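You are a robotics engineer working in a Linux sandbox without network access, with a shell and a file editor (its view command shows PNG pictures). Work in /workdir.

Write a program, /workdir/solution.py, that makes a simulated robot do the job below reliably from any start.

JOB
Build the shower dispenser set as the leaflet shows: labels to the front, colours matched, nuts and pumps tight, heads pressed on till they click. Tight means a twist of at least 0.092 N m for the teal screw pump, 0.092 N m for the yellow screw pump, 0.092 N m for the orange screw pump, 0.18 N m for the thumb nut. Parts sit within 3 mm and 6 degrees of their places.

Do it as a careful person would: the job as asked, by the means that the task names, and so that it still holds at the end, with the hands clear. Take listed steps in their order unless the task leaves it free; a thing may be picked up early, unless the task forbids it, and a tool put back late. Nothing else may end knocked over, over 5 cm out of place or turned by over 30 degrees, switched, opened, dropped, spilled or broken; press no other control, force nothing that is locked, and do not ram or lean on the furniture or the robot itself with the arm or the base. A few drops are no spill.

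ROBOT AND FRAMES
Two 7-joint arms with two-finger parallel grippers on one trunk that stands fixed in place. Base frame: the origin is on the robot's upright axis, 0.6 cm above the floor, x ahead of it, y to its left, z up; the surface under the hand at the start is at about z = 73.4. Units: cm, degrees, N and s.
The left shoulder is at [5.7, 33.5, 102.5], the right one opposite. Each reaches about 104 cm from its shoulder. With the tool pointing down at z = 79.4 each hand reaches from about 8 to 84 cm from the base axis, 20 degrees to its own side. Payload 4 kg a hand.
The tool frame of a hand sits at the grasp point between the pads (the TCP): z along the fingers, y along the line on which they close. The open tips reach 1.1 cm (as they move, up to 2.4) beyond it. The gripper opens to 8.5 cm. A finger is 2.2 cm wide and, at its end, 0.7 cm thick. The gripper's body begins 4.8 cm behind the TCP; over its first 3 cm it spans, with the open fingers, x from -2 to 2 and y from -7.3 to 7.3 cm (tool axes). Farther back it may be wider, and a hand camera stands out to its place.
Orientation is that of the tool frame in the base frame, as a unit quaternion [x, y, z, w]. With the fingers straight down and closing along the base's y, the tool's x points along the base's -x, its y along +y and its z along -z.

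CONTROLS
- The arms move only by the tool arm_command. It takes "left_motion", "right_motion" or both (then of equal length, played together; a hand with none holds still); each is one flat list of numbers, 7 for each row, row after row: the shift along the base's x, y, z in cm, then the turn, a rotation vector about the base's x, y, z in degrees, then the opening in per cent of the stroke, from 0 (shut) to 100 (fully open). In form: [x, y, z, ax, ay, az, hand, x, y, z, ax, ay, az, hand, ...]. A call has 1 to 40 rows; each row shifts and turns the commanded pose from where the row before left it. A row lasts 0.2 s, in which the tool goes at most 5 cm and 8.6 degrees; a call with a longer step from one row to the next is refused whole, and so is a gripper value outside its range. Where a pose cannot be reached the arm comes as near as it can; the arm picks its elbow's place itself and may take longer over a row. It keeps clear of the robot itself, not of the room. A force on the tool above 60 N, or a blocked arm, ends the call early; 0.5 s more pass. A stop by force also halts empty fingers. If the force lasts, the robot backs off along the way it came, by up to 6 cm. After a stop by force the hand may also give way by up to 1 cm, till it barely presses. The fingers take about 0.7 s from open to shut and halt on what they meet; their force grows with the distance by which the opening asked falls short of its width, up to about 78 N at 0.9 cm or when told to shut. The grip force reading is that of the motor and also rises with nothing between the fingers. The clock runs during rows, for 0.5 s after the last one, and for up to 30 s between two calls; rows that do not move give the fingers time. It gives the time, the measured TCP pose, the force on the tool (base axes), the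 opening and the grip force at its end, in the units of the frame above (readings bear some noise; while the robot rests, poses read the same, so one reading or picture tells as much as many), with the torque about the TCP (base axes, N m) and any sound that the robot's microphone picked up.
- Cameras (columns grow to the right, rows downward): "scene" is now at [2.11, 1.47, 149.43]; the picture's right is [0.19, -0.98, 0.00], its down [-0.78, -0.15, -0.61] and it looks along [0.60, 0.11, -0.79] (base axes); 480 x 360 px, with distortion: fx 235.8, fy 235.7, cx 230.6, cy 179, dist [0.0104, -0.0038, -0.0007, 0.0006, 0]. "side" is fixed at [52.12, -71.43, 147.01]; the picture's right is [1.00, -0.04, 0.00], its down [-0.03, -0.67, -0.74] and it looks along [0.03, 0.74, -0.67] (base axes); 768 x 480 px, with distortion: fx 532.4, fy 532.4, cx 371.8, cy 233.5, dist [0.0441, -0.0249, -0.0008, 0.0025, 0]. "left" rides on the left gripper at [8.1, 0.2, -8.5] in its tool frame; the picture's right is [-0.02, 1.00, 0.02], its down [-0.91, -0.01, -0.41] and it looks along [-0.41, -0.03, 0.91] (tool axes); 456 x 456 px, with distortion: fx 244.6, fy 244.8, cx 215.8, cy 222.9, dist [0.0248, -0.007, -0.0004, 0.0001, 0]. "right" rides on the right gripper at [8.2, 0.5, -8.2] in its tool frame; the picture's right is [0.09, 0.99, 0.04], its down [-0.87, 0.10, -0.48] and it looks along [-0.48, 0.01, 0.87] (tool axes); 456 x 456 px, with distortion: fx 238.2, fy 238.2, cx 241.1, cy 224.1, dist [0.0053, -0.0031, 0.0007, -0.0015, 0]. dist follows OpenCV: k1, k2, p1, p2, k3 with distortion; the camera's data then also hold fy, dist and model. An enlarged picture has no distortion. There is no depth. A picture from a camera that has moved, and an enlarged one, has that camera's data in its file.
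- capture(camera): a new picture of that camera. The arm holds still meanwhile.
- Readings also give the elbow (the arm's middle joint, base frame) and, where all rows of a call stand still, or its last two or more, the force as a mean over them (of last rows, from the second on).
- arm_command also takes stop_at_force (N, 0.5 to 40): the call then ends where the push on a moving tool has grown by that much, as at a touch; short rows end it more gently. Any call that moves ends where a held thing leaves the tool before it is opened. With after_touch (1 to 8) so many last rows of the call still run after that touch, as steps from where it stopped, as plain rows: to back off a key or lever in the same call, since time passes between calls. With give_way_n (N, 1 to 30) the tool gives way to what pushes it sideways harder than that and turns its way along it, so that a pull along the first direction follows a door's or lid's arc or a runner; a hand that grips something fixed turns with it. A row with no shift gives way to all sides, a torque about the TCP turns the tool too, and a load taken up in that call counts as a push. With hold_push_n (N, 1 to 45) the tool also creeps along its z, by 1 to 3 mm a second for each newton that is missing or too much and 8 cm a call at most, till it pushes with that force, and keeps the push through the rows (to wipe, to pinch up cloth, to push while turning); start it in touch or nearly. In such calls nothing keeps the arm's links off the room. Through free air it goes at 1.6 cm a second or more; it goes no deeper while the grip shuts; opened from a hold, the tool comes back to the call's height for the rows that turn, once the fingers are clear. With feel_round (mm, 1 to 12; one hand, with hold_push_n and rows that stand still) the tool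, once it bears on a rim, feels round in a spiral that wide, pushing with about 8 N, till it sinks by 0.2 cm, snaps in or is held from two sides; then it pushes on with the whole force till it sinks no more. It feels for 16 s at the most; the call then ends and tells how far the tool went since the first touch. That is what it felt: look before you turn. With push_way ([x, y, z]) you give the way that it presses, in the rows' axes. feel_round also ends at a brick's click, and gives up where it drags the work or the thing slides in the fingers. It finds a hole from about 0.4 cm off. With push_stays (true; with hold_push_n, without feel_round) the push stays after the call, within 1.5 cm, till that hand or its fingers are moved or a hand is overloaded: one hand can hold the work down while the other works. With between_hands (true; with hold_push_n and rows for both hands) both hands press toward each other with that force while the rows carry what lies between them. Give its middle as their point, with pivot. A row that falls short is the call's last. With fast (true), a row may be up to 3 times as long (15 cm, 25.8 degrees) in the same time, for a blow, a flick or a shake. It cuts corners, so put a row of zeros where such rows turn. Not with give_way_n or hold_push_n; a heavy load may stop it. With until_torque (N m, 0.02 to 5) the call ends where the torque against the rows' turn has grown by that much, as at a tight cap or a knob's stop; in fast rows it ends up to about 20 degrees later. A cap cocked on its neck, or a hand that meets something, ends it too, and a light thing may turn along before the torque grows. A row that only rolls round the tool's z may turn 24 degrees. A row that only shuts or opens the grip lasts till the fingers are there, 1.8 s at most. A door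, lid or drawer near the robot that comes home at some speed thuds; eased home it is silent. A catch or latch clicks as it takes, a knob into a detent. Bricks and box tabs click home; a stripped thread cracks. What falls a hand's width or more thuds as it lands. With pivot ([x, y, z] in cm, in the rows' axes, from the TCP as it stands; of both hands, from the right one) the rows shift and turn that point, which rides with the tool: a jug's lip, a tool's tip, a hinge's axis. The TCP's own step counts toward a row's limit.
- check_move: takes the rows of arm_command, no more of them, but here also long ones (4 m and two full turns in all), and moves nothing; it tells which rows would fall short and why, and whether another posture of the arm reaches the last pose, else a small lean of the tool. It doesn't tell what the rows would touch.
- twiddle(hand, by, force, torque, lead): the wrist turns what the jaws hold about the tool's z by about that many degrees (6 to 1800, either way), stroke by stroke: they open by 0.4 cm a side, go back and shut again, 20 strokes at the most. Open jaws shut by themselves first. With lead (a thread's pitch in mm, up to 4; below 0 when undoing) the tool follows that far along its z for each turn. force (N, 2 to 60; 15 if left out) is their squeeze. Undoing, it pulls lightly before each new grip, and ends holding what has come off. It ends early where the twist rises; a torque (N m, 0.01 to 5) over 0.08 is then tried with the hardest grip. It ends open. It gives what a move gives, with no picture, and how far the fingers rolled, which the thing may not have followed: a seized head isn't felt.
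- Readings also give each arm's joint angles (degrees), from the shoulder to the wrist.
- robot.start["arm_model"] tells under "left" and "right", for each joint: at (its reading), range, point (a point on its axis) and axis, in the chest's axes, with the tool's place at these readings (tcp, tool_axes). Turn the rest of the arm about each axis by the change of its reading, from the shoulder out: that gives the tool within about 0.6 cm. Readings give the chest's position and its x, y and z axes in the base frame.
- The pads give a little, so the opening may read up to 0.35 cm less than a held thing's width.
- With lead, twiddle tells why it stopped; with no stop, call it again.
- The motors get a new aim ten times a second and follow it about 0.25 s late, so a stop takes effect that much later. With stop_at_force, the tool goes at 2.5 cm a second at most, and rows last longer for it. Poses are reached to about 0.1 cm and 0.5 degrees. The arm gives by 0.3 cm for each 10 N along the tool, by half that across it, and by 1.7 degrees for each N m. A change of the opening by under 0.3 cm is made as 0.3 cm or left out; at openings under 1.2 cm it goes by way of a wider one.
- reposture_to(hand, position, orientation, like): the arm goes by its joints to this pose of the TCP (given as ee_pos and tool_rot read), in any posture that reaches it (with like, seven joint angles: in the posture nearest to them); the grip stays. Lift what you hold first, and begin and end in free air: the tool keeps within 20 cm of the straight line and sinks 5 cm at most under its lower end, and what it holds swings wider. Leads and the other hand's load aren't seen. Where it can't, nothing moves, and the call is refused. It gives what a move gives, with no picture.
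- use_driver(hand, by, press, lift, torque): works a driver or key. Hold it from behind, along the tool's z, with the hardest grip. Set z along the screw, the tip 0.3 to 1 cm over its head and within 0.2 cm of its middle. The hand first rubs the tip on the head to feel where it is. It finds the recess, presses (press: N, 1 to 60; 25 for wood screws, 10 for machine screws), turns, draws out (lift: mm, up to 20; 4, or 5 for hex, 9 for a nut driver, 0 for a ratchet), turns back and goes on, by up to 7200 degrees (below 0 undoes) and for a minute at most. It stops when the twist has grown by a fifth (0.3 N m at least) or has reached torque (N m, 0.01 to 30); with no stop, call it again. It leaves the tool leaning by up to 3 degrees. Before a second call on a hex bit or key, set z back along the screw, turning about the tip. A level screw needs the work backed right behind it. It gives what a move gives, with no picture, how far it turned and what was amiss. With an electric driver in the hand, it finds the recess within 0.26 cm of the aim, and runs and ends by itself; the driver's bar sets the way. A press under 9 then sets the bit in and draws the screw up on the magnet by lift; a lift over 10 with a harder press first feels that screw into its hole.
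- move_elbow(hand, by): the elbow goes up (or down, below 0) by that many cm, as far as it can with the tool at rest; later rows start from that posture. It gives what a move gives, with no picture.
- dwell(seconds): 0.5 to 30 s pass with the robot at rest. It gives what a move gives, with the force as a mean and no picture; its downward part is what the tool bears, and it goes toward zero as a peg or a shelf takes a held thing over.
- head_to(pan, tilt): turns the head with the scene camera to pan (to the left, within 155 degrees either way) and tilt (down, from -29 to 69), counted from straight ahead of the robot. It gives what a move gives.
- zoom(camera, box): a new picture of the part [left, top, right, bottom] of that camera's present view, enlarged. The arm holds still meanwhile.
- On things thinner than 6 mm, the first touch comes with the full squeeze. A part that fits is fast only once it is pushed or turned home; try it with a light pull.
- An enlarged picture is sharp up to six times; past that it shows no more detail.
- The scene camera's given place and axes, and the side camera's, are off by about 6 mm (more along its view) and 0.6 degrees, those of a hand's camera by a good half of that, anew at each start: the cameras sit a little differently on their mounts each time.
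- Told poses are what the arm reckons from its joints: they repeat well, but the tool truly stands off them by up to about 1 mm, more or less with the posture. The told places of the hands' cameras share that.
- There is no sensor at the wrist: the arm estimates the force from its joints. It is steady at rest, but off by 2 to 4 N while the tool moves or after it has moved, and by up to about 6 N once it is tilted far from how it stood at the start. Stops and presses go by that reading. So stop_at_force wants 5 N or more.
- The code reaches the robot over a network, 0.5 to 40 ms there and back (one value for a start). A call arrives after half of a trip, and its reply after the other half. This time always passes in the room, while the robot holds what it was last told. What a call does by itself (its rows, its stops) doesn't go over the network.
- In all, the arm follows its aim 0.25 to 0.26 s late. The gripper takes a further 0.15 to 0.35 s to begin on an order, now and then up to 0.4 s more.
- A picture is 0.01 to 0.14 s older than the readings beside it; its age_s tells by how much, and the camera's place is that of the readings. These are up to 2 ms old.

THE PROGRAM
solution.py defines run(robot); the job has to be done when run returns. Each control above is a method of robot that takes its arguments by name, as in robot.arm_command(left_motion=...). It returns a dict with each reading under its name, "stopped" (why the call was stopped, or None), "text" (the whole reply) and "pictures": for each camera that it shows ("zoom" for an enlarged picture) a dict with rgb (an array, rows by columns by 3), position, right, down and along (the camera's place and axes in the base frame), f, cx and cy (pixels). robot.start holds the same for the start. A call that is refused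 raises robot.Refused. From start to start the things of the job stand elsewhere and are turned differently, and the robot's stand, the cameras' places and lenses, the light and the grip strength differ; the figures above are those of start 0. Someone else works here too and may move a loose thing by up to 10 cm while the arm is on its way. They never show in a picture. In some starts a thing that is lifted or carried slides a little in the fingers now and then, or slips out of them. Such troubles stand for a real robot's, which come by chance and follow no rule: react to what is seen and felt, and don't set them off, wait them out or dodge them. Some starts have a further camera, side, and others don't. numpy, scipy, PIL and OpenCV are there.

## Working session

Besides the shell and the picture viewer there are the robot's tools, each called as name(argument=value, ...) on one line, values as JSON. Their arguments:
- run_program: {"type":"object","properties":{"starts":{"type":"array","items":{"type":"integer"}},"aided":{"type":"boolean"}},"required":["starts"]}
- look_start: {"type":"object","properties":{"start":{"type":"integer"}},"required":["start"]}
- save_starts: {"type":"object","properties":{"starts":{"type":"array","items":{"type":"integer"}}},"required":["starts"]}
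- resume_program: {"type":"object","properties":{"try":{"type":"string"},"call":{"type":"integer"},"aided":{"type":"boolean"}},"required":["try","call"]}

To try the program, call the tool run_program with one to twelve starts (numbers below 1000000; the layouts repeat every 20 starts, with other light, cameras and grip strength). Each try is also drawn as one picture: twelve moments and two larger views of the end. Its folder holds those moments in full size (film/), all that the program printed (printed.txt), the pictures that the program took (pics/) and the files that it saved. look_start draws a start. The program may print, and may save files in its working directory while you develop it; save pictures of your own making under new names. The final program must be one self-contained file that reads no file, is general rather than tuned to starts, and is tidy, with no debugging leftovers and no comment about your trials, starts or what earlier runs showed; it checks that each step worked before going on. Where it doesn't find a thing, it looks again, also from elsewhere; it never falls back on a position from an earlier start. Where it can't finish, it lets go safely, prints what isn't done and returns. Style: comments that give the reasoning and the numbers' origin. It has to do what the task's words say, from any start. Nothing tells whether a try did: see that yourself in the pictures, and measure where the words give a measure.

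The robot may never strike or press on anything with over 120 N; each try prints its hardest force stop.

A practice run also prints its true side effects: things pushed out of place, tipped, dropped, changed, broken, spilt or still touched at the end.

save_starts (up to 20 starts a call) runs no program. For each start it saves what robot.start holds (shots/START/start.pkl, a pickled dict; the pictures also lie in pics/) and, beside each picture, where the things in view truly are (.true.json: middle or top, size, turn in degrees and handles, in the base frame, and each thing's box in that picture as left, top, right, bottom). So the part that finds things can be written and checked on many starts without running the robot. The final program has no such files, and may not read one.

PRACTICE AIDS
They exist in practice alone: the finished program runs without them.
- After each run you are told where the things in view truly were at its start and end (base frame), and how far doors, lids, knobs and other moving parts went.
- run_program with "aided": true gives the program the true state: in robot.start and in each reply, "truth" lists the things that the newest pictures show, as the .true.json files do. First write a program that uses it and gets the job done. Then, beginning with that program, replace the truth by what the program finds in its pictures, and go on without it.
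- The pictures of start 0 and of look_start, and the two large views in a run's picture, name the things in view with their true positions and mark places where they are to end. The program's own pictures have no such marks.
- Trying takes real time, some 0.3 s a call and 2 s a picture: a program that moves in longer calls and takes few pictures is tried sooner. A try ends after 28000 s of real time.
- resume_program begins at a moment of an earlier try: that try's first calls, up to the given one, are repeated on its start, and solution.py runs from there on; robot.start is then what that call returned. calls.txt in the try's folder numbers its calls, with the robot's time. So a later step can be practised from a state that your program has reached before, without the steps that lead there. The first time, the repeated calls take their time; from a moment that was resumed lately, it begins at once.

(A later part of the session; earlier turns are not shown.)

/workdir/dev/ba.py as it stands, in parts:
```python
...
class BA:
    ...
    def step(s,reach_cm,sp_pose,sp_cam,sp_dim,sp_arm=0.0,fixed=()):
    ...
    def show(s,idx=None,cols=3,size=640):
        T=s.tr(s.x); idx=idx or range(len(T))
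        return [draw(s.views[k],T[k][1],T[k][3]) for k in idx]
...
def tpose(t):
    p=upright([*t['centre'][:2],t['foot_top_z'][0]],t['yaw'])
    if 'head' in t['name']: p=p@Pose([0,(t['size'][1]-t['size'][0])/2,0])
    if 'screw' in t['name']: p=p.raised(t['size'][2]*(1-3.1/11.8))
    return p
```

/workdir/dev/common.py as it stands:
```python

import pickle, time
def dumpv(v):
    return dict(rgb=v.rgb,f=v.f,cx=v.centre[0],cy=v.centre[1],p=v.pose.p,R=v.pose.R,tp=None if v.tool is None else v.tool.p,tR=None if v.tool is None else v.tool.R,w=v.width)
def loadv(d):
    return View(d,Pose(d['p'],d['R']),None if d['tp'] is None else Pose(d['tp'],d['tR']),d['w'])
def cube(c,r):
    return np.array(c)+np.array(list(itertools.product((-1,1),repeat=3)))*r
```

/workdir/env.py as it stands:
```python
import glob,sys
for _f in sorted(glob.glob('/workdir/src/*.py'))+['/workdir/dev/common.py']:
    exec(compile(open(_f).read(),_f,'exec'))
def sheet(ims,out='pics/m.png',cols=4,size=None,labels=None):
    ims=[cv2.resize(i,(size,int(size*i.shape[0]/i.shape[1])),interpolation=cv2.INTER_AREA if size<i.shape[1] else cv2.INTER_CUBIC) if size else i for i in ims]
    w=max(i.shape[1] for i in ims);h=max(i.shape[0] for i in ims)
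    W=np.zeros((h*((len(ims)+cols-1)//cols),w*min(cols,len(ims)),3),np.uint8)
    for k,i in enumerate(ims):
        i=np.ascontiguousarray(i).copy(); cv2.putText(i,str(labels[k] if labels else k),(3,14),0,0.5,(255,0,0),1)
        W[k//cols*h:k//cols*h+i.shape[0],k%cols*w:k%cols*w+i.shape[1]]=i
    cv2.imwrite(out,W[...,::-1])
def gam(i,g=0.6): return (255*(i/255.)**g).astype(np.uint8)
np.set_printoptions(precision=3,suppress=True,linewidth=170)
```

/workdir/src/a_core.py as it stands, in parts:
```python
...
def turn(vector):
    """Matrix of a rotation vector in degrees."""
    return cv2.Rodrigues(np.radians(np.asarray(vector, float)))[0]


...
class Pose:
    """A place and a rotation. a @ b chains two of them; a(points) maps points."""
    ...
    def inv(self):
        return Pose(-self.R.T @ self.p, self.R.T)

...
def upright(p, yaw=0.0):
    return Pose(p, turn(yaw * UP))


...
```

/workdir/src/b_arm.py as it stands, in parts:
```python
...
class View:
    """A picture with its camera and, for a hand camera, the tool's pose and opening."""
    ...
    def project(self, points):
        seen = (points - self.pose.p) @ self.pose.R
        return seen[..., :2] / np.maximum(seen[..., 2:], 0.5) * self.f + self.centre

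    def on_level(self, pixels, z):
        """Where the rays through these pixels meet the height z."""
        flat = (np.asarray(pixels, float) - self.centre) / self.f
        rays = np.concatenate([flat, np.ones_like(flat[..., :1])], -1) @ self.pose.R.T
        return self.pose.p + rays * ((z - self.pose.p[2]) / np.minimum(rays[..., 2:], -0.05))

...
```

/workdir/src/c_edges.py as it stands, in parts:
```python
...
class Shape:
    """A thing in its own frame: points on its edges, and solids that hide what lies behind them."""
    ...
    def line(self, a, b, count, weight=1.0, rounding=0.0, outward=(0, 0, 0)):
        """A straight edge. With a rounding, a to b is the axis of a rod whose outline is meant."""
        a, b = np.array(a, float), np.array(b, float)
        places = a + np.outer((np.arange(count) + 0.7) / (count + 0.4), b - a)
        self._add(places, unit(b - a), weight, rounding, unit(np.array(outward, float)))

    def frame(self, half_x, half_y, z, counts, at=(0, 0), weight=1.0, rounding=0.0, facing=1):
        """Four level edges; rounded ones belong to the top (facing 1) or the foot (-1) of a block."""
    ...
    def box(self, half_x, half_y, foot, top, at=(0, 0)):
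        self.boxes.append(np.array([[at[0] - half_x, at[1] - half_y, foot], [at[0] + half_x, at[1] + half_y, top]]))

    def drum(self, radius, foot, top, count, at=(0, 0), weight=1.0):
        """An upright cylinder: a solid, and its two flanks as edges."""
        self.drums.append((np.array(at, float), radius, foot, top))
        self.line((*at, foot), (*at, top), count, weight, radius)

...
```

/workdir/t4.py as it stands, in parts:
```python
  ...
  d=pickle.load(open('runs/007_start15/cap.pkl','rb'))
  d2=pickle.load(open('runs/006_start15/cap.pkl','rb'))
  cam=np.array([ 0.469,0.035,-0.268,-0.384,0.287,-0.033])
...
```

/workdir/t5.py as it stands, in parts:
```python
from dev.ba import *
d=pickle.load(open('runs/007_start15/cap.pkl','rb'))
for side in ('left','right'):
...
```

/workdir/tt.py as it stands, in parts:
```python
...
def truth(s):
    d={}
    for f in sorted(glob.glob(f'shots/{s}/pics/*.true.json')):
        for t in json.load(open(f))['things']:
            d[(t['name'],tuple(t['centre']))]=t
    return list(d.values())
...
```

run_program(starts=[0,1,2,3,4,5,6,7,8,9], aided=true)

```text
start 0: the program ran to its end; ended at 11 s after 17 calls; force stops 0; side effects: none; picture: runs/008_start0/film.png
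truly, at the start (base frame, cm): dispenser stand middle [64.5, 10.3, 79.0], turned 15.0 degrees; shampoo refill flask middle [71.7, 35.6, 78.7], turned 25.0 degrees; conditioner refill flask middle [49.4, 31.1, 78.7], turned -68.0 degrees; shower gel refill flask middle [56.5, 26.3, 78.7], turned -134.0 degrees; lock bar middle [74.1, 23.7, 75.1], turned 166.0 degrees; drip dish middle [53.9, 47.9, 74.1], turned 100.0 degrees; bamboo drip grid middle [54.7, -27.8, 74.1], turned 147.0 degrees; thumb nut middle [51.7, -6.7, 74.0], turned -121.0 degrees; thumb nut middle [62.8, -5.6, 74.0], turned -135.0 degrees; teal screw pump middle [76.0, -8.2, 80.4], turned 136.0 degrees; yellow screw pump middle [75.7, -14.2, 80.4], turned -93.0 degrees; orange screw pump middle [76.3, -2.2, 80.4], turned -114.0 degrees; teal pump head middle [50.1, 0.4, 74.3], turned -147.0 degrees; yellow pump head middle [66.5, 1.9, 74.3], turned -61.0 degrees; orange pump head middle [65.1, -16.3, 74.3], turned 86.0 degrees; lock bar rest middle [73.9, 24.0, 74.1], turned 170.0 degrees
truly, at the end (base frame, cm): dispenser stand middle [64.5, 10.3, 79.0], turned 15.0 degrees; shampoo refill flask middle [71.7, 35.6, 78.7], turned 25.0 degrees; conditioner refill flask middle [49.4, 31.1, 78.7], turned -68.0 degrees; shower gel refill flask middle [56.5, 26.3, 78.7], turned -134.0 degrees; lock bar middle [74.1, 23.7, 75.1], turned 166.0 degrees; drip dish middle [53.9, 47.9, 74.1], turned 100.0 degrees; bamboo drip grid middle [54.7, -27.8, 74.1], turned 147.0 degrees; thumb nut middle [51.7, -6.7, 74.0], turned -121.0 degrees; thumb nut middle [62.8, -5.6, 74.0], turned -135.0 degrees; teal screw pump middle [76.0, -8.2, 80.4], turned 136.0 degrees; yellow screw pump middle [75.7, -14.2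, 80.4], turned -93.0 degrees; orange screw pump middle [76.3, -2.2, 80.4], turned -114.0 degrees; teal pump head middle [50.1, 0.4, 74.3], turned -147.0 degrees; yellow pump head middle [66.5, 1.9, 74.3], turned -61.0 degrees; orange pump head middle [65.1, -16.3, 74.3], turned 86.0 degrees

start 1: the program ran to its end; ended at 11 s after 17 calls; force stops 0; side effects: none; picture: runs/008_start1/film.png
truly, at the start (base frame, cm): dispenser stand middle [49.0, 5.4, 79.3], turned 8.0 degrees; shampoo refill flask middle [30.9, 37.6, 78.9], turned -152.0 degrees; conditioner refill flask middle [28.2, 5.9, 78.9], turned 53.0 degrees; shower gel refill flask middle [70.6, 42.3, 78.9], turned 24.0 degrees; lock bar middle [40.3, 41.0, 74.3], turned -59.0 degrees; drip dish middle [41.2, 20.6, 73.9], turned -179.0 degrees; bamboo drip grid middle [31.0, -12.9, 73.9], turned 88.0 degrees; thumb nut middle [45.8, -15.7, 73.8], turned -103.0 degrees; thumb nut middle [38.4, -24.3, 73.8], turned 107.0 degrees; teal screw pump middle [59.2, -28.8, 80.9], turned -79.0 degrees; yellow screw pump middle [56.8, -22.7, 80.9], turned -179.0 degrees; orange screw pump middle [54.4, -16.7, 80.9], turned -104.0 degrees; teal pump head middle [48.0, -24.6, 74.2], turned -125.0 degrees; yellow pump head middle [39.7, -6.9, 74.2], turned -70.0 degrees; orange pump head middle [37.1, -15.9, 74.2], turned 52.0 degrees; pump rack middle [56.8, -22.7, 78.4], turned -68.0 degrees
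truly, at the end (base frame, cm): dispenser stand middle [49.0, 5.4, 79.3], turned 8.0 degrees; shampoo refill flask middle [30.9, 37.6, 78.9], turned -152.0 degrees; conditioner refill flask middle [28.2, 5.9, 78.9], turned 53.0 degrees; shower gel refill flask middle [70.6, 42.3, 78.9], turned 24.0 degrees; lock bar middle [40.3, 41.0, 74.3], turned -59.0 degrees; drip dish middle [41.2, 20.6, 73.9], turned -179.0 degrees; bamboo drip grid middle [31.0, -12.9, 73.9], turned 88.0 degrees; thumb nut middle [45.8, -15.7, 73.8], turned -103.0 degrees; thumb nut middle [38.4, -24.3, 73.8], turned 107.0 degrees; teal screw pump middle [59.2, -28.8, 80.9], turned -79.0 degrees; yellow screw pump middle [56.8, -22.7, 80.9], turned -179.0 degrees; orange screw pump middle [54.4, -16.7, 80.9], turned -104.0 degrees; teal pump head middle [48.0, -24.6, 74.2], turned -125.0 degrees; yellow pump head middle [39.7, -6.9, 74.2], turned -70.0 degrees; orange pump head middle [37.1, -15.9, 74.2], turned 52.0 degrees; lock bar rest middle [40.2, 40.7, 73.9], turned -92.0 degrees

start 2: the program ran to its end; ended at 11 s after 17 calls; force stops 0; side effects: none; picture: runs/008_start2/film.png
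truly, at the start (base frame, cm): dispenser stand middle [54.9, 2.4, 80.1], turned 82.0 degrees; shampoo refill flask middle [72.8, 27.1, 79.7], turned -34.0 degrees; conditioner refill flask middle [71.6, 43.1, 79.7], turned -1.0 degrees; shower gel refill flask middle [41.0, 42.8, 79.7], turned -102.0 degrees; lock bar middle [34.1, 21.9, 76.1], turned 86.0 degrees; drip dish middle [38.9, -3.2, 75.0], turned -104.0 degrees; bamboo drip grid middle [43.7, 25.0, 75.0], turned 108.0 degrees; thumb nut middle [37.0, -17.8, 74.9], turned -96.0 degrees; thumb nut middle [35.6, -26.0, 74.9], turned -122.0 degrees; teal screw pump middle [60.6, -20.1, 81.6], turned 39.0 degrees; yellow screw pump middle [65.2, -31.6, 81.6], turned 5.0 degrees; orange screw pump middle [62.9, -25.8, 81.6], turned 146.0 degrees; teal pump head middle [51.3, -32.6, 75.3], turned -56.0 degrees; yellow pump head middle [50.5, -15.6, 75.3], turned -42.0 degrees; orange pump head middle [51.0, -22.5, 75.3], turned -117.0 degrees; lock bar rest middle [34.5, 21.4, 75.1], turned 98.0 degrees
truly, at the end (base frame, cm): dispenser stand middle [54.9, 2.4, 80.1], turned 82.0 degrees; shampoo refill flask middle [72.8, 27.1, 79.7], turned -34.0 degrees; conditioner refill flask middle [71.6, 43.1, 79.7], turned -1.0 degrees; shower gel refill flask middle [41.0, 42.8, 79.7], turned -102.0 degrees; lock bar middle [34.1, 21.9, 76.1], turned 86.0 degrees; drip dish middle [38.9, -3.2, 75.0], turned -104.0 degrees; bamboo drip grid middle [43.7, 25.0, 75.0], turned 108.0 degrees; thumb nut middle [37.0, -17.8, 74.9], turned -96.0 degrees; thumb nut middle [35.6, -26.0, 74.9], turned -122.0 degrees; teal screw pump middle [60.6, -20.1, 81.6], turned 39.0 degrees; yellow screw pump middle [65.2, -31.6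, 81.6], turned 5.0 degrees; orange screw pump middle [62.9, -25.8, 81.6], turned 146.0 degrees; teal pump head middle [51.3, -32.6, 75.3], turned -56.0 degrees; yellow pump head middle [50.5, -15.6, 75.3], turned -42.0 degrees; orange pump head middle [51.0, -22.5, 75.3], turned -117.0 degrees

start 3: the program ran to its end; ended at 13 s after 17 calls; force stops 0; side effects: none; picture: runs/008_start3/film.png
truly, at the start (base frame, cm): dispenser stand middle [57.5, -5.4, 80.5], turned -64.0 degrees; shampoo refill flask middle [59.4, 19.7, 80.2], turned 67.0 degrees; conditioner refill flask middle [65.9, 17.5, 80.2], turned -103.0 degrees; shower gel refill flask middle [64.2, 33.7, 80.2], turned 73.0 degrees; lock bar middle [50.8, 23.1, 76.3], turned -94.0 degrees; drip dish middle [39.9, 15.4, 75.4], turned 112.0 degrees; bamboo drip grid middle [41.2, -8.3, 75.4], turned 71.0 degrees; thumb nut middle [37.9, -29.9, 75.3], turned -43.0 degrees; thumb nut middle [49.8, -23.6, 75.3], turned -108.0 degrees; teal screw pump middle [62.1, -36.9, 82.0], turned -172.0 degrees; yellow screw pump middle [60.4, -42.8, 82.0], turned 95.0 degrees; orange screw pump middle [63.9, -30.9, 82.0], turned -81.0 degrees; teal pump head middle [39.9, -39.7, 75.7], turned -167.0 degrees; yellow pump head middle [49.0, -42.9, 75.7], turned -38.0 degrees; orange pump head middle [44.8, -21.4, 75.7], turned 84.0 degrees; pump rack middle [62.1, -36.9, 79.7], turned -106.0 degrees
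truly, at the end (base frame, cm): dispenser stand middle [57.5, -5.4, 80.5], turned -64.0 degrees; shampoo refill flask middle [59.4, 19.7, 80.2], turned 67.0 degrees; conditioner refill flask middle [65.9, 17.5, 80.2], turned -103.0 degrees; shower gel refill flask middle [64.2, 33.7, 80.2], turned 73.0 degrees; lock bar middle [50.8, 23.1, 76.3], turned -94.0 degrees; drip dish middle [39.9, 15.4, 75.4], turned 112.0 degrees; bamboo drip grid middle [41.2, -8.3, 75.4], turned 71.0 degrees; thumb nut middle [37.9, -29.9, 75.3], turned -43.0 degrees; thumb nut middle [49.8, -23.6, 75.3], turned -108.0 degrees; teal screw pump middle [62.1, -36.9, 82.0], turned -172.0 degrees; yellow screw pump middle [60.4, -42.8, 82.0], turned 95.0 degrees; orange screw pump middle [63.9, -30.9, 82.0], turned -81.0 degrees; teal pump head middle [39.9, -39.7, 75.7], turned -167.0 degrees; yellow pump head middle [49.0, -42.9, 75.7], turned -38.0 degrees; orange pump head middle [44.8, -21.4, 75.7], turned 84.0 degrees

start 4: the program ran to its end; ended at 11 s after 17 calls; force stops 0; side effects: none; picture: runs/008_start4/film.png
truly, at the start (base frame, cm): dispenser stand middle [61.1, 13.1, 80.5], turned 163.0 degrees; shampoo refill flask middle [64.9, 52.9, 80.1], turned 68.0 degrees; conditioner refill flask middle [36.8, 36.2, 80.1], turned 17.0 degrees; shower gel refill flask middle [65.6, 33.9, 80.1], turned -56.0 degrees; lock bar middle [46.6, 44.5, 76.0], turned -76.0 degrees; drip dish middle [38.6, 19.3, 75.1], turned -93.0 degrees; bamboo drip grid middle [38.1, -0.6, 75.1], turned 84.0 degrees; thumb nut middle [43.1, -11.9, 75.0], turned -165.0 degrees; thumb nut middle [43.5, -22.1, 75.0], turned -60.0 degrees; teal screw pump middle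 [69.9, -17.2, 82.1], turned 172.0 degrees; yellow screw pump middle [70.9, -23.7, 82.1], turned 152.0 degrees; orange screw pump middle [69.0, -10.7, 82.1], turned -89.0 degrees; teal pump head middle [61.7, -25.1, 75.4], turned -134.0 degrees; yellow pump head middle [58.0, -7.5, 75.4], turned -114.0 degrees; orange pump head middle [61.0, -15.6, 75.4], turned -69.0 degrees; pump rack middle [69.9, -17.2, 79.6], turned -82.0 degrees
truly, at the end (base frame, cm): dispenser stand middle [61.1, 13.1, 80.5], turned 163.0 degrees; shampoo refill flask middle [64.9, 52.9, 80.1], turned 68.0 degrees; conditioner refill flask middle [36.8, 36.2, 80.1], turned 17.0 degrees; shower gel refill flask middle [65.6, 33.9, 80.1], turned -56.0 degrees; lock bar middle [46.6, 44.5, 76.0], turned -76.0 degrees; drip dish middle [38.6, 19.3, 75.1], turned -93.0 degrees; bamboo drip grid middle [38.1, -0.6, 75.1], turned 84.0 degrees; thumb nut middle [43.1, -11.9, 75.0], turned -165.0 degrees; thumb nut middle [43.5, -22.1, 75.0], turned -60.0 degrees; teal screw pump middle [69.9, -17.2, 82.1], turned 172.0 degrees; yellow screw pump middle [70.9, -23.7, 82.1], turned 152.0 degrees; orange screw pump middle [69.0, -10.7, 82.1], turned -89.0 degrees; teal pump head middle [61.7, -25.1, 75.4], turned -134.0 degrees; yellow pump head middle [58.0, -7.5, 75.4], turned -114.0 degrees; orange pump head middle [61.0, -15.6, 75.4], turned -69.0 degrees; lock bar rest middle [46.4, 44.1, 75.0], turned -90.0 degrees

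start 5: the program ran to its end; ended at 11 s after 17 calls; force stops 0; side effects: none; picture: runs/008_start5/film.png
truly, at the start (base frame, cm): dispenser stand middle [59.3, 7.0, 79.9], turned 123.0 degrees; shampoo refill flask middle [69.8, 35.5, 79.6], turned 84.0 degrees; conditioner refill flask middle [84.6, 36.5, 79.6], turned -123.0 degrees; shower gel refill flask middle [49.4, 30.1, 79.6], turned -162.0 degrees; lock bar middle [58.2, 35.7, 75.9], turned 112.0 degrees; drip dish middle [40.9, 17.8, 75.0], turned -93.0 degrees; bamboo drip grid middle [40.4, -9.6, 75.0], turned -94.0 degrees; thumb nut middle [44.8, -14.8, 74.9], turned 62.0 degrees; thumb nut middle [43.8, -29.3, 74.9], turned 170.0 degrees; teal screw pump middle [70.6, -21.7, 81.4], turned 8.0 degrees; yellow screw pump middle [67.7, -27.0, 81.4], turned 61.0 degrees; orange screw pump middle [64.7, -32.3, 81.4], turned 71.0 degrees; teal pump head middle [51.4, -27.6, 75.2], turned -105.0 degrees; yellow pump head middle [51.0, -18.8, 75.2], turned -68.0 degrees; orange pump head middle [50.4, -23.3, 75.2], turned -56.0 degrees; pump rack middle [67.7, -27.0, 79.1], turned -119.0 degrees
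truly, at the end (base frame, cm): dispenser stand middle [59.3, 7.0, 79.9], turned 123.0 degrees; shampoo refill flask middle [69.8, 35.5, 79.6], turned 84.0 degrees; conditioner refill flask middle [84.6, 36.5, 79.6], turned -123.0 degrees; shower gel refill flask middle [49.4, 30.1, 79.6], turned -162.0 degrees; lock bar middle [58.2, 35.7, 75.9], turned 112.0 degrees; drip dish middle [40.9, 17.8, 75.0], turned -93.0 degrees; bamboo drip grid middle [40.4, -9.6, 75.0], turned -94.0 degrees; thumb nut middle [44.8, -14.8, 74.9], turned 62.0 degrees; thumb nut middle [43.8, -29.3, 74.9], turned 170.0 degrees; teal screw pump middle [70.6, -21.7, 81.4], turned 8.0 degrees; yellow screw pump middle [67.7, -27.0, 81.4], turned 61.0 degrees; orange screw pump middle [64.7, -32.3, 81.4], turned 71.0 degrees; teal pump head middle [51.4, -27.6, 75.2], turned -105.0 degrees; yellow pump head middle [51.0, -18.8, 75.2], turned -68.0 degrees; orange pump head middle [50.4, -23.3, 75.2], turned -56.0 degrees

start 6: the program ran to its end; ended at 10 s after 17 calls; force stops 0; side effects: none; picture: runs/008_start6/film.png
truly, at the start (base frame, cm): dispenser stand middle [48.2, 9.2, 79.6], turned -91.0 degrees; shampoo refill flask middle [62.4, 47.1, 79.3], turned 63.0 degrees; conditioner refill flask middle [63.9, 13.9, 79.3], turned 169.0 degrees; shower gel refill flask middle [56.7, 28.7, 79.3], turned 43.0 degrees; lock bar middle [46.0, 45.8, 74.8], turned -63.0 degrees; drip dish middle [32.2, 24.7, 74.4], turned 70.0 degrees; bamboo drip grid middle [29.5, -6.5, 74.4], turned 76.0 degrees; thumb nut middle [37.5, -4.8, 74.3], turned -99.0 degrees; thumb nut middle [37.9, -15.4, 74.3], turned -92.0 degrees; teal screw pump middle [57.5,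 -24.3, 81.2], turned -46.0 degrees; yellow screw pump middle [58.6, -11.6, 81.2], turned -32.0 degrees; orange screw pump middle [58.1, -18.0, 81.2], turned 59.0 degrees; teal pump head middle [43.3, -29.0, 74.6], turned -140.0 degrees; yellow pump head middle [49.9, -9.9, 74.6], turned -109.0 degrees; orange pump head middle [47.6, -18.0, 74.6], turned -49.0 degrees; pump rack middle [58.1, -18.0, 78.8], turned -95.0 degrees
truly, at the end (base frame, cm): dispenser stand middle [48.2, 9.2, 79.6], turned -91.0 degrees; shampoo refill flask middle [62.4, 47.1, 79.3], turned 63.0 degrees; conditioner refill flask middle [63.9, 13.9, 79.3], turned 169.0 degrees; shower gel refill flask middle [56.7, 28.7, 79.3], turned 43.0 degrees; lock bar middle [46.0, 45.8, 74.8], turned -63.0 degrees; drip dish middle [32.2, 24.7, 74.4], turned 70.0 degrees; bamboo drip grid middle [29.5, -6.5, 74.4], turned 76.0 degrees; thumb nut middle [37.5, -4.8, 74.3], turned -99.0 degrees; thumb nut middle [37.9, -15.4, 74.3], turned -92.0 degrees; teal screw pump middle [57.5, -24.3, 81.2], turned -46.0 degrees; yellow screw pump middle [58.6, -11.6, 81.2], turned -32.0 degrees; orange screw pump middle [58.1, -18.0, 81.2], turned 59.0 degrees; teal pump head middle [43.3, -29.0, 74.6], turned -140.0 degrees; yellow pump head middle [49.9, -9.9, 74.6], turned -109.0 degrees; orange pump head middle [47.6, -18.0, 74.6], turned -49.0 degrees; lock bar rest middle [46.5, 45.7, 74.4], turned -95.0 degrees

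start 7: the program ran to its end; ended at 10 s after 17 calls; force stops 0; side effects: none; picture: runs/008_start7/film.png
truly, at the start (base frame, cm): dispenser stand middle [65.5, 22.4, 79.3], turned -71.0 degrees; shampoo refill flask middle [68.6, 39.5, 79.0], turned 138.0 degrees; conditioner refill flask middle [43.7, -3.3, 79.0], turned -154.0 degrees; shower gel refill flask middle [68.8, 5.6, 79.0], turned -91.0 degrees; lock bar middle [39.7, 28.3, 75.4], turned 71.0 degrees; drip dish middle [58.5, -7.9, 74.4], turned 90.0 degrees; bamboo drip grid middle [49.0, 29.3, 74.4], turned -95.0 degrees; thumb nut middle [58.1, -38.7, 74.3], turned -44.0 degrees; thumb nut middle [43.5, -40.2, 74.3], turned -112.0 degrees; teal screw pump middle [72.4, -25.7, 80.8], turned -103.0 degrees; yellow screw pump middle [73.1, -19.8, 80.8], turned 52.0 degrees; orange screw pump middle [73.8, -13.8, 80.8], turned 10.0 degrees; teal pump head middle [60.3, -21.6, 74.6], turned -40.0 degrees; yellow pump head middle [38.7, -24.8, 74.6], turned 139.0 degrees; orange pump head middle [50.4, -21.9, 74.6], turned -71.0 degrees; lock bar rest middle [39.3, 28.2, 74.5], turned -92.0 degrees
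truly, at the end (base frame, cm): dispenser stand middle [65.5, 22.4, 79.3], turned -71.0 degrees; shampoo refill flask middle [68.6, 39.5, 79.0], turned 138.0 degrees; conditioner refill flask middle [43.7, -3.3, 79.0], turned -154.0 degrees; shower gel refill flask middle [68.8, 5.6, 79.0], turned -91.0 degrees; lock bar middle [39.7, 28.3, 75.4], turned 71.0 degrees; drip dish middle [58.5, -7.9, 74.4], turned 90.0 degrees; bamboo drip grid middle [49.0, 29.3, 74.4], turned -95.0 degrees; thumb nut middle [58.1, -38.7, 74.3], turned -44.0 degrees; thumb nut middle [43.5, -40.2, 74.3], turned -112.0 degrees; teal screw pump middle [72.4, -25.7, 80.8], turned -103.0 degrees; yellow screw pump middle [73.1, -19.8, 80.8], turned 52.0 degrees; orange screw pump middle [73.8, -13.8, 80.8], turned 10.0 degrees; teal pump head middle [60.3, -21.6, 74.6], turned -40.0 degrees; yellow pump head middle [38.7, -24.8, 74.6], turned 139.0 degrees; orange pump head middle [50.4, -21.9, 74.6], turned -71.0 degrees

start 8: the program ran to its end; ended at 10 s after 17 calls; force stops 0; side effects: none; picture: runs/008_start8/film.png
truly, at the start (base frame, cm): dispenser stand middle [50.5, 12.8, 80.7], turned 16.0 degrees; shampoo refill flask middle [50.4, 32.1, 80.3], turned -121.0 degrees; conditioner refill flask middle [62.7, 41.1, 80.3], turned 14.0 degrees; shower gel refill flask middle [62.5, 26.8, 80.3], turned -34.0 degrees; lock bar middle [38.5, 37.2, 76.6], turned 78.0 degrees; drip dish middle [31.2, 2.3, 75.7], turned -99.0 degrees; bamboo drip grid middle [29.0, 21.4, 75.7], turned -93.0 degrees; thumb nut middle [40.5, -13.5, 75.6], turned -49.0 degrees; thumb nut middle [41.2, -1.3, 75.6], turned -61.0 degrees; teal screw pump middle [63.0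, -20.4, 82.2], turned -123.0 degrees; yellow screw pump middle [59.6, -15.3, 82.2], turned -142.0 degrees; orange screw pump middle [56.3, -10.2, 82.2], turned 72.0 degrees; teal pump head middle [44.6, -22.2, 75.9], turned -74.0 degrees; yellow pump head middle [42.2, -7.6, 75.9], turned -62.0 degrees; orange pump head middle [33.4, -13.9, 75.9], turned -76.0 degrees; pump rack middle [59.6, -15.3, 79.9], turned -57.0 degrees
truly, at the end (base frame, cm): dispenser stand middle [50.5, 12.8, 80.7], turned 16.0 degrees; shampoo refill flask middle [50.4, 32.1, 80.3], turned -121.0 degrees; conditioner refill flask middle [62.7, 41.1, 80.3], turned 14.0 degrees; shower gel refill flask middle [62.5, 26.8, 80.3], turned -34.0 degrees; lock bar middle [38.5, 37.2, 76.6], turned 78.0 degrees; drip dish middle [31.2, 2.3, 75.7], turned -99.0 degrees; bamboo drip grid middle [29.0, 21.4, 75.7], turned -93.0 degrees; thumb nut middle [40.5, -13.5, 75.6], turned -49.0 degrees; thumb nut middle [41.2, -1.3, 75.6], turned -61.0 degrees; teal screw pump middle [63.0, -20.4, 82.2], turned -123.0 degrees; yellow screw pump middle [59.6, -15.3, 82.2], turned -142.0 degrees; orange screw pump middle [56.3, -10.2, 82.2], turned 72.0 degrees; teal pump head middle [44.6, -22.2, 75.9], turned -74.0 degrees; yellow pump head middle [42.2, -7.6, 75.9], turned -62.0 degrees; orange pump head middle [33.4, -13.9, 75.9], turned -76.0 degrees; lock bar rest middle [38.1, 37.6, 75.7], turned -88.0 degrees

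start 9: the program ran to its end; ended at 13 s after 17 calls; force stops 0; side effects: none; picture: runs/008_start9/film.png
truly, at the start (base frame, cm): dispenser stand middle [57.2, -4.6, 80.0], turned -93.0 degrees; shampoo refill flask middle [70.5, -5.8, 79.6], turned -135.0 degrees; conditioner refill flask middle [68.1, 10.4, 79.6], turned -158.0 degrees; shower gel refill flask middle [74.3, 29.0, 79.6], turned -1.0 degrees; lock bar middle [40.9, 7.2, 75.6], turned -107.0 degrees; drip dish middle [57.5, 21.0, 74.6], turned 110.0 degrees; bamboo drip grid middle [38.8, -15.4, 74.6], turned -169.0 degrees; thumb nut middle [51.9, -42.5, 74.5], turned 86.0 degrees; thumb nut middle [41.0, -26.5, 74.5], turned 164.0 degrees; teal screw pump middle [64.8, -30.8, 81.6], turned -124.0 degrees; yellow screw pump middle [60.1, -43.1, 81.6], turned 91.0 degrees; orange screw pump middle [62.5, -36.9, 81.6], turned 162.0 degrees; teal pump head middle [33.2, -42.3, 74.8], turned -2.0 degrees; yellow pump head middle [39.3, -35.2, 74.8], turned -147.0 degrees; orange pump head middle [53.1, -30.8, 74.8], turned -59.0 degrees; pump rack middle [62.5, -36.9, 79.1], turned -111.0 degrees
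truly, at the end (base frame, cm): dispenser stand middle [57.2, -4.6, 80.0], turned -93.0 degrees; shampoo refill flask middle [70.5, -5.8, 79.6], turned -135.0 degrees; conditioner refill flask middle [68.1, 10.4, 79.6], turned -158.0 degrees; shower gel refill flask middle [74.3, 29.0, 79.6], turned -1.0 degrees; lock bar middle [40.9, 7.2, 75.6], turned -107.0 degrees; drip dish middle [57.5, 21.0, 74.6], turned 110.0 degrees; bamboo drip grid middle [38.8, -15.4, 74.6], turned -169.0 degrees; thumb nut middle [51.9, -42.5, 74.5], turned 86.0 degrees; thumb nut middle [41.0, -26.5, 74.5], turned 164.0 degrees; teal screw pump middle [64.8, -30.8, 81.6], turned -124.0 degrees; yellow screw pump middle [60.1, -43.1, 81.6], turned 91.0 degrees; orange screw pump middle [62.5, -36.9, 81.6], turned 162.0 degrees; teal pump head middle [33.2, -42.3, 74.8], turned -2.0 degrees; yellow pump head middle [39.3, -35.2, 74.8], turned -147.0 degrees; orange pump head middle [53.1, -30.8, 74.8], turned -59.0 degrees
```

```bash
cd /workdir; cat > t3.py <<'E'
from dev.ba import *
d=pickle.load(open('runs/007_start15/cap.pkl','rb'))
T={t['name']:t for t in d['truth']}
ims=[]
def grid(d):
    s=Shape()
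    for k in (-1,0,1):
        s.frame(d.hx,d.sw,d.z,(50,5),(0,k*d.pitch),rounding=d.r); s.frame(d.hx,d.sw,d.z0,(50,5),(0,k*d.pitch),weight=.5,rounding=d.r,facing=-1)
        s.box(d.hx,d.sw,d.z0,d.z,(0,k*d.pitch))
    for k in (-1,1):
        s.frame(d.bw,d.by,0.02,(5,0),(k*d.bx,0)); s.box(d.bw,d.by,0,d.z0,(k*d.bx,0))
        for i in (-1,1):
            for j in (-1,1): s.line((k*d.bx+i*d.bw,j*d.by,0),(k*d.bx+i*d.bw,j*d.by,d.z0),3)
    return s
MODELS['bamboo drip grid']=(grid,D(hx=8.31,sw=.49,pitch=1.25,z=1.37,z0=.45,bx=6.65,bw=.58,by=1.74,r=.08))
MODELS['teal pump head'][1].update(z=1.86,z1=1.7)
for n,idx in (('bamboo drip grid',[1]),('thumb nut',[0]),('teal pump head',[0,3]),('orange screw pump',[3,5])):
    cam=np.array([0.1,0.185,0.057,0,0.335,-0.335]) if 'grid' not in n else np.array([ 0.5,0.035,-0.28,-0.405,0.245,-0.015])
    b=BA(n,[loadv(v) for v in d['views'][n]],tpose(T[n]),cam)
    for r in (.3,.2,.15,.1): b.step(r,[.1,.1,.1,0,0,2],[0]*6,0)
    for r in (.15,.1,.1,.1,.07,.05,.05,.05): b.step(r,[.3,.3,.1,0,0,2],[0]*6,.1,0.02)
    print(n);b.rep()
    if idx: ims+=[i[150:-150,150:-150] if 'screw' not in n else i for i in b.show(idx)]
sheet(ims,cols=3,size=500)
E
python3 t3.py
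cat >> src/b_arm.py <<'E'


def mosaic(views):
    """Join enlarged pictures taken from one place into one."""
    f = min(view.f for view in views)
    corners = np.vstack([(np.array([[0, 0], view.rgb.shape[1::-1]]) - view.centre) * f / view.f for view in views])
    centre, size = -corners.min(0), tuple(np.ptp(corners, axis=0).astype(int))
    total = 0
    for view in views:
        rows, columns = (np.minimum(np.arange(n), np.arange(n)[::-1]) + 0.01 for n in view.rgb.shape[:2])
        weighted = np.dstack([view.rgb, np.ones(view.rgb.shape[:2])]) * np.outer(rows, columns)[..., None]
        warp = np.column_stack([np.eye(2) * f / view.f, centre - view.centre * f / view.f])
        total = total + cv2.warpAffine(weighted, warp, size)
    rgb = np.round(total[..., :3] / np.maximum(total[..., 3:], 1e-9)).astype(np.uint8)
    return View({"rgb": rgb, "f": f, "cx": centre[0], "cy": centre[1]}, views[0].pose)
E
python3 -c "
from env import *
sheet([mosaic([loadv(v) for v in pickle.load(open(f'runs/008_start{s}/cap.pkl','rb'))['over']]).rgb for s in (0,1,4,5,7,9)],'pics/m2.png',cols=2,size=960)
"
```

```text
bamboo drip grid
sup 0.42 pose [0.022 0.073 0.026 0.    0.    0.272] cam [ 0.5    0.035 -0.28  -0.405  0.245 -0.015]
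    hx=8.272, sw=0.471, pitch=1.245, z=1.391, z0=0.361, bx=6.728, bw=0.560, by=1.769, r=0.113
    arm [-0.008  0.007 -0.006  0.006  0.004  0.001  0.002 -0.011  0.004]
thumb nut
sup 0.56 pose [ 0.019 -0.064  0.082  0.     0.    -0.   ] cam [ 0.1    0.185  0.057  0.     0.335 -0.335]
    R=1.210, R2=1.182, z=1.158, r=0.396, r2=0.280, z2=1.100
    arm [ 0.022  0.024 -0.009 -0.016 -0.001 -0.002  0.01  -0.046 -0.001 -0.017  0.024  0.009]
teal pump head
sup 0.45 pose [ 0.038 -0.08   0.069  0.     0.    -0.467] cam [ 0.1    0.185  0.057  0.     0.335 -0.335]
    R=1.052, R0=1.064, Rt=0.917, z=1.828, z1=1.698, r=0.124, sw=0.358, sh=0.273, L=3.272, sz0=1.375, sz1=1.369
    arm [ 0.004  0.004  0.    -0.003 -0.015 -0.02   0.023 -0.015  0.002 -0.025  0.026  0.015]
orange screw pump
sup 0.46 pose [-0.109 -0.097 -0.123  0.     0.     0.   ] cam [ 0.1    0.185  0.057  0.     0.335 -0.335]
    R=1.427, R2=1.435, Rt=1.252, z1=1.542, z=1.740, sr=0.390, srt=0.386, sz1=3.186, sz=3.184
    arm [-0.014  0.01  -0.033  0.015  0.031  0.005  0.023  0.02   0.013 -0.011  0.006 -0.006 -0.013 -0.036  0.013  0.001 -0.03   0.013]
```

View /workdir/pics/m.png

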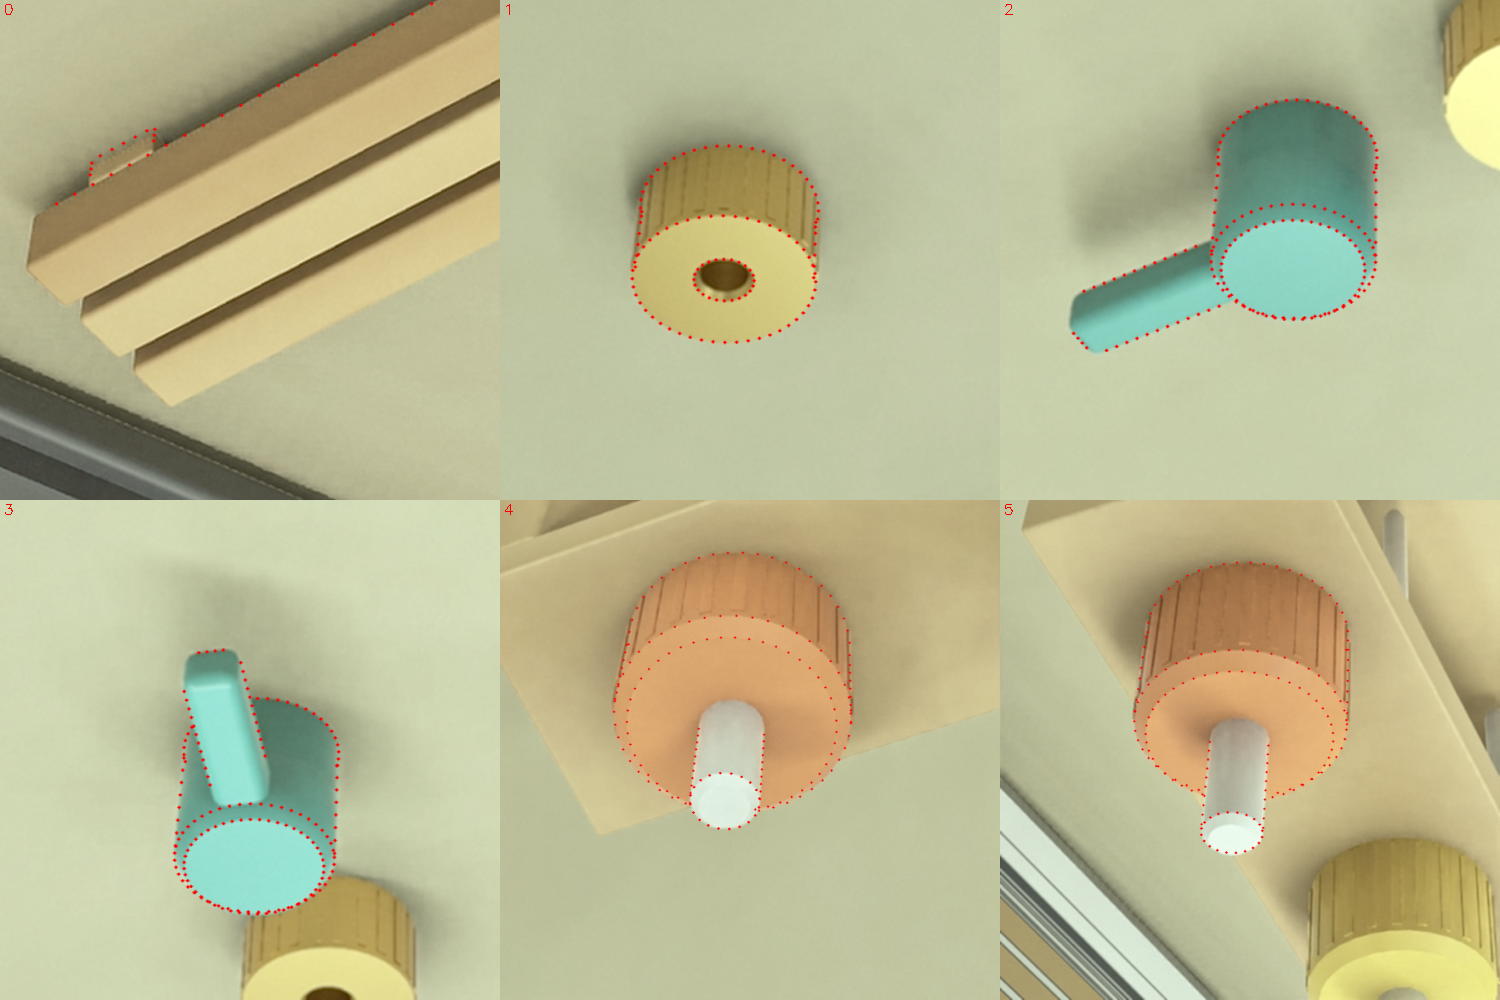

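View /workdir/pics/m2.png

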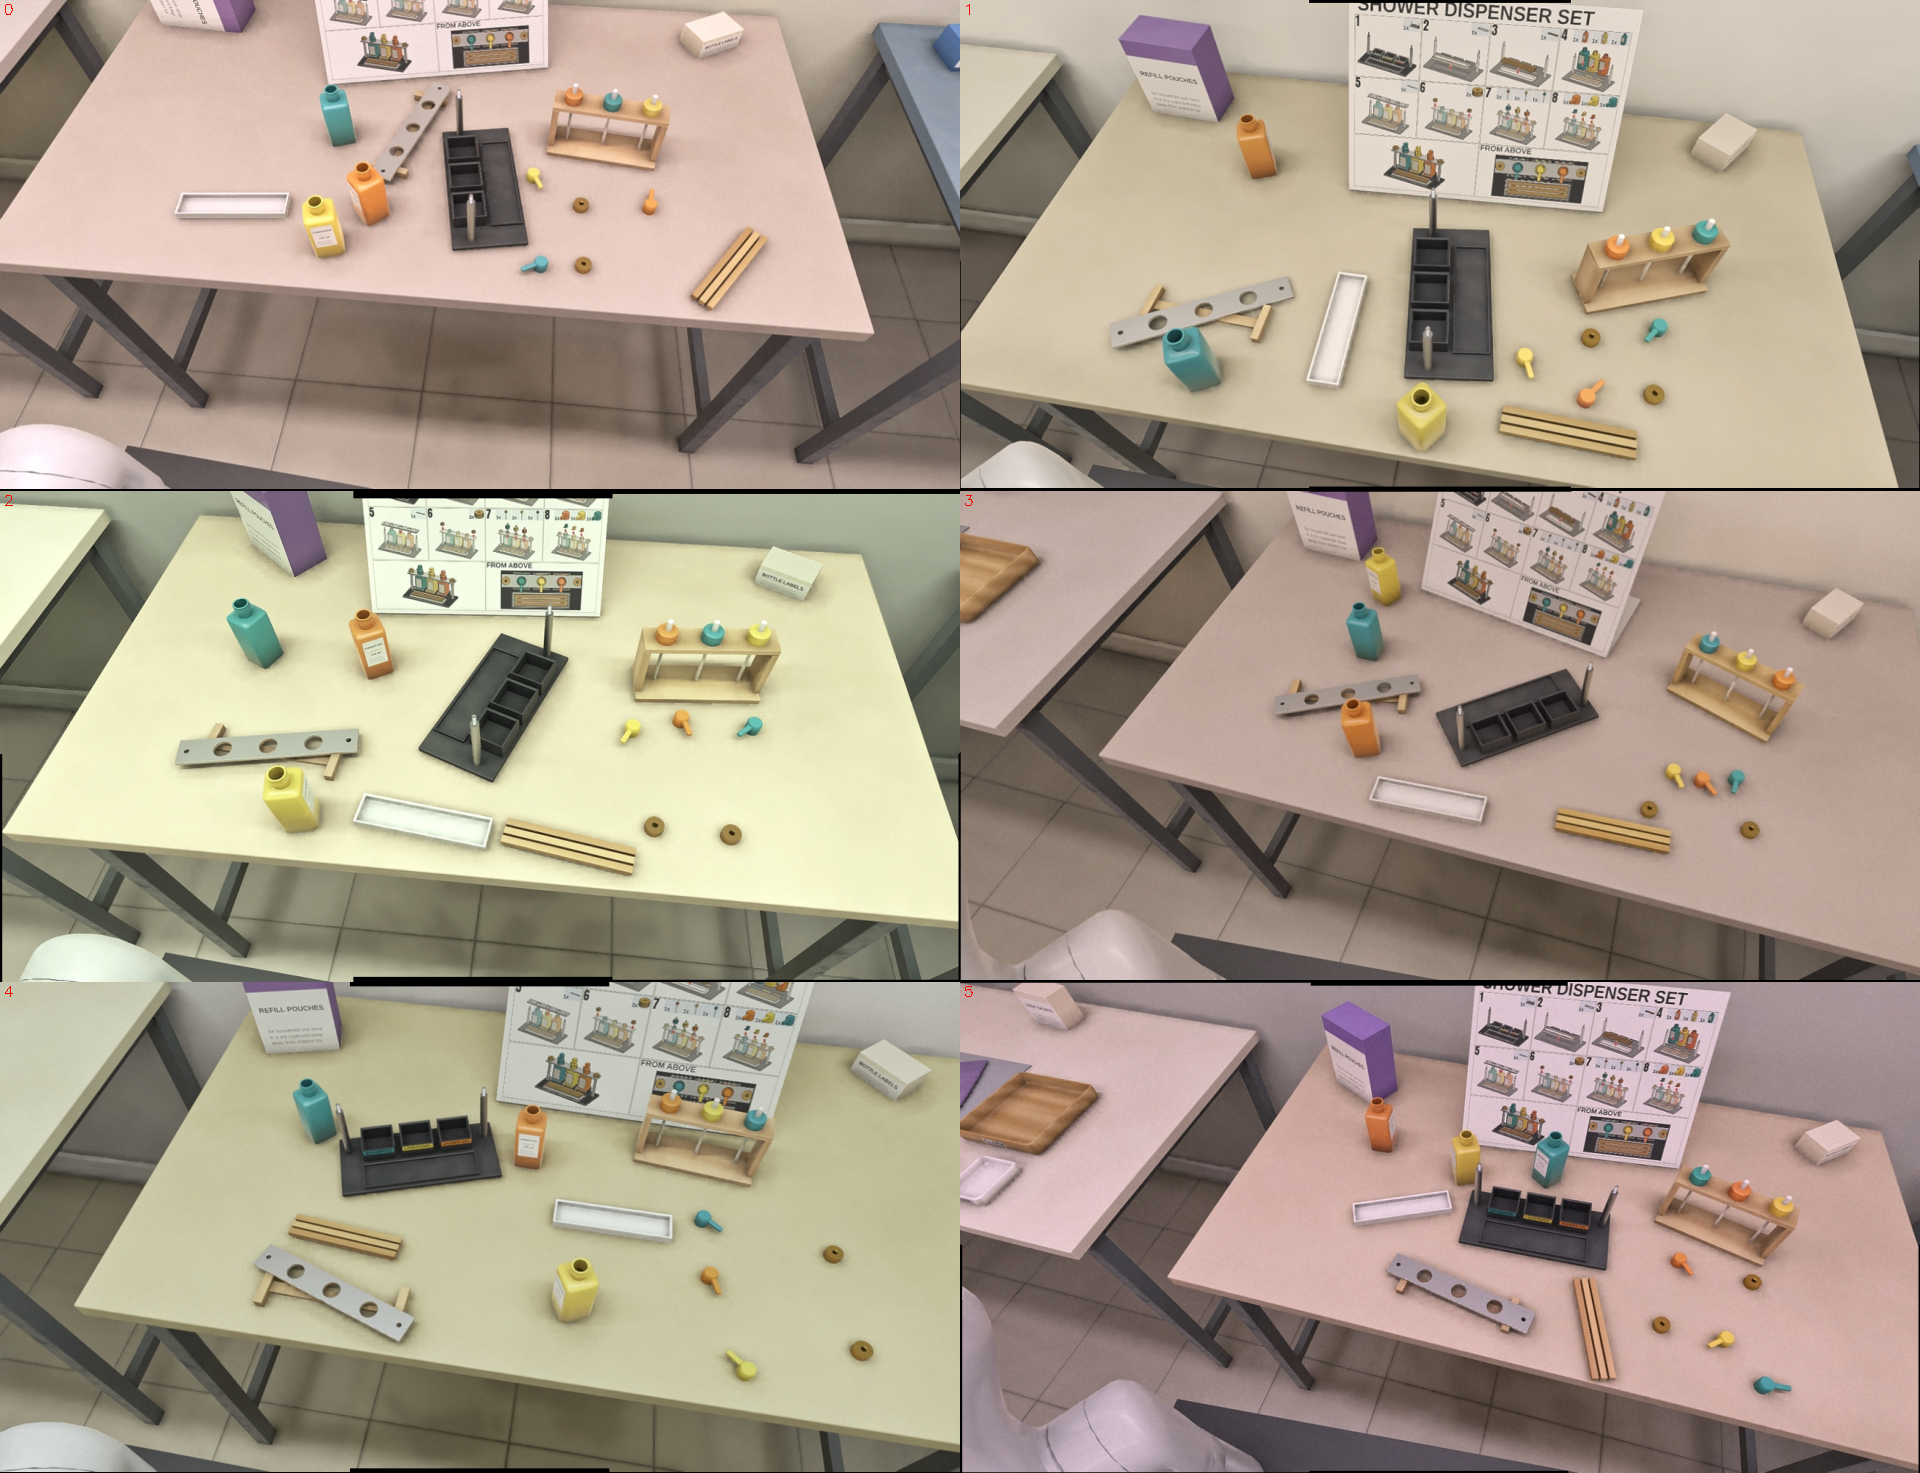

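```bash
cd /workdir; cat > t6.py <<'E'
from dev.ba import *
from scipy.optimize import least_squares
d=pickle.load(open('runs/006_start15/cap.pkl','rb'))
v=loadv(d['over'][1]); z=73.1
pix=np.array([(99,22),(393,6),(385,213),(125,230)],float)
def board(x):
    P=upright([x[0],x[1],z+.3],x[2])@Pose(R=turn([x[3],0,0]))
    return P
def f(x):
    return (v.project(board(x)([[-x[4],x[5],0],[x[4],x[5],0],[x[4],0,0],[-x[4],0,0]]))-pix).ravel()
r=least_squares(f,[75,10,-90,55,20,30]); print(r.x,r.fun)
P=board(r.x)
w=copy.copy(v); w.pose=P.inv()@v.pose
print(w.on_level(np.array([(912,622),(1005,616),(1003,661),(914,668),(752,507),(1024,492),(1017,662),(772,678),(762,627),(1019,608),(756,566),(894,617),(820,503),(956,495),(936,635),(958,633),(981,631)],float)-[640,456],0)[:,:2].T)
v=loadv(d['over'][0])
pix=np.array([(145,536),(232,535),(219,565),(127,567),(173,642),(245,641)],float)-[0,456]
def f(x):
    a,b,h=x[3:]
    return (v.project(upright([x[0],x[1],z],x[2])([[-a,b,h],[a,b,h],[a,-b,h],[-a,-b,h],[-a,-b,0],[a,-b,0]]))-pix).ravel()
r=least_squares(f,[85,70,-90,7,3,18]); print(r.x,r.fun)
d=pickle.load(open('runs/007_start15/cap.pkl','rb'))
def rack(d):
    s=Shape()
    s.frame(d.hx,d.hy,d.z0,(30,10)); s.frame(d.hx,d.hy,0,(30,10)); s.box(d.hx,d.hy,0,d.z0)
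    s.frame(d.hx,d.ty,d.z,(30,10)); s.frame(d.hx,d.ty,d.z1,(30,10)); s.box(d.hx,d.ty,d.z1,d.z)
    for k in (-1,1):
        s.box(d.w/2,d.ty,0,d.z1,(k*(d.hx-d.w/2),0))
        for j in (-1,1):
            for x in (d.hx,d.hx-d.w): s.line((k*x,j*d.ty,d.z0),(k*x,j*d.ty,d.z1),12)
    for k in (-1,0,1): s.drum(d.r,1.4,d.z1,10,(k*d.pitch,0))
    return s
MODELS['rack']=(rack,D(hx=9.19,hy=3.37,z0=.8,ty=2.2,z=9.86,z1=9.1,w=.9,r=.24,pitch=6.19))
b=BA('rack',[loadv(v) for v in d['views']['orange screw pump'][::2]],upright([66.1,-9.1,73.1],-84),np.array([0.1,0.185,0.057,0,0.335,-0.335]))
for r in (.3,.2,.15,.1,.1,.05): b.step(r,[.1,.1,.02,0,0,2],[0]*6,.2,0,fixed=['hx','pitch'])
b.rep(); sheet(b.show(),size=450)
E
python3 t6.py
cat > t7.py <<'E'
from env import *
import json,collections
H=collections.defaultdict(list)
for f in glob.glob('shots/*/pics/*.true.json'):
    im=cv2.imread(f.replace('.true.json','.png'))
    hsv=cv2.cvtColor(im.astype(np.float32)/255,cv2.COLOR_BGR2HSV)
    for t in json.load(open(f))['things']:
        l,u,r,b=t['box']; p=hsv[max(u,0):b+1,max(l,0):r+1].reshape(-1,3)
        if len(p)<100 or not any(k in t['name'] for k in('flask','nut','head','grid')): continue
        c=p[:,1]*p[:,2]
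        p=p[c>=np.percentile(c,80)]
        H[t['name']].append(np.median(p,0))
for k,v in sorted(H.items()):
    v=np.array(v); v=v[v[:,1]>.3]; print(k,len(v),*[np.round(np.percentile(v[:,i],[1,5,50,95,99]),2) for i in range(3)])
E
python3 t7.py
```

```text
[ 73.325   9.48  -76.836  58.746  19.69   28.294] [-0.105 -0.376 -0.017  0.394  0.024 -0.27   0.114  0.254]
[[  2.634  16.391  16.258   2.718 -18.443  18.597  18.413 -18.528 -19.074  18.443 -18.868   0.031  -9.32    9.196   6.13    9.408  12.844]
 [  8.091   8.107   1.42    1.258  24.654  24.692   1.123   1.181   8.73    9.135  17.111   8.971  24.694  24.776   5.979   6.064   6.141]]
[ 78.538  77.194 -81.331   6.661   4.214  13.889] [ 0.806 -0.398 -1.916 -0.063 -5.912  3.665 -2.283  2.396  1.683 -3.285  8.665 -3.   ]
sup 0.43 pose [-0.026  0.039  0.002  0.     0.    -0.425] cam [ 0.1    0.185  0.057  0.     0.335 -0.335]
    hx=9.190, hy=3.331, z0=0.966, ty=2.101, z=9.873, z1=9.158, w=0.975, r=0.223, pitch=6.190Traceback (most recent call last):
  File "/workdir/t7.py", line 8, in <module>
    l,u,r,b=t['box']; p=hsv[max(u,0):b+1,max(l,0):r+1].reshape(-1,3)
            ~^^^^^^^
KeyError: 'box'
```

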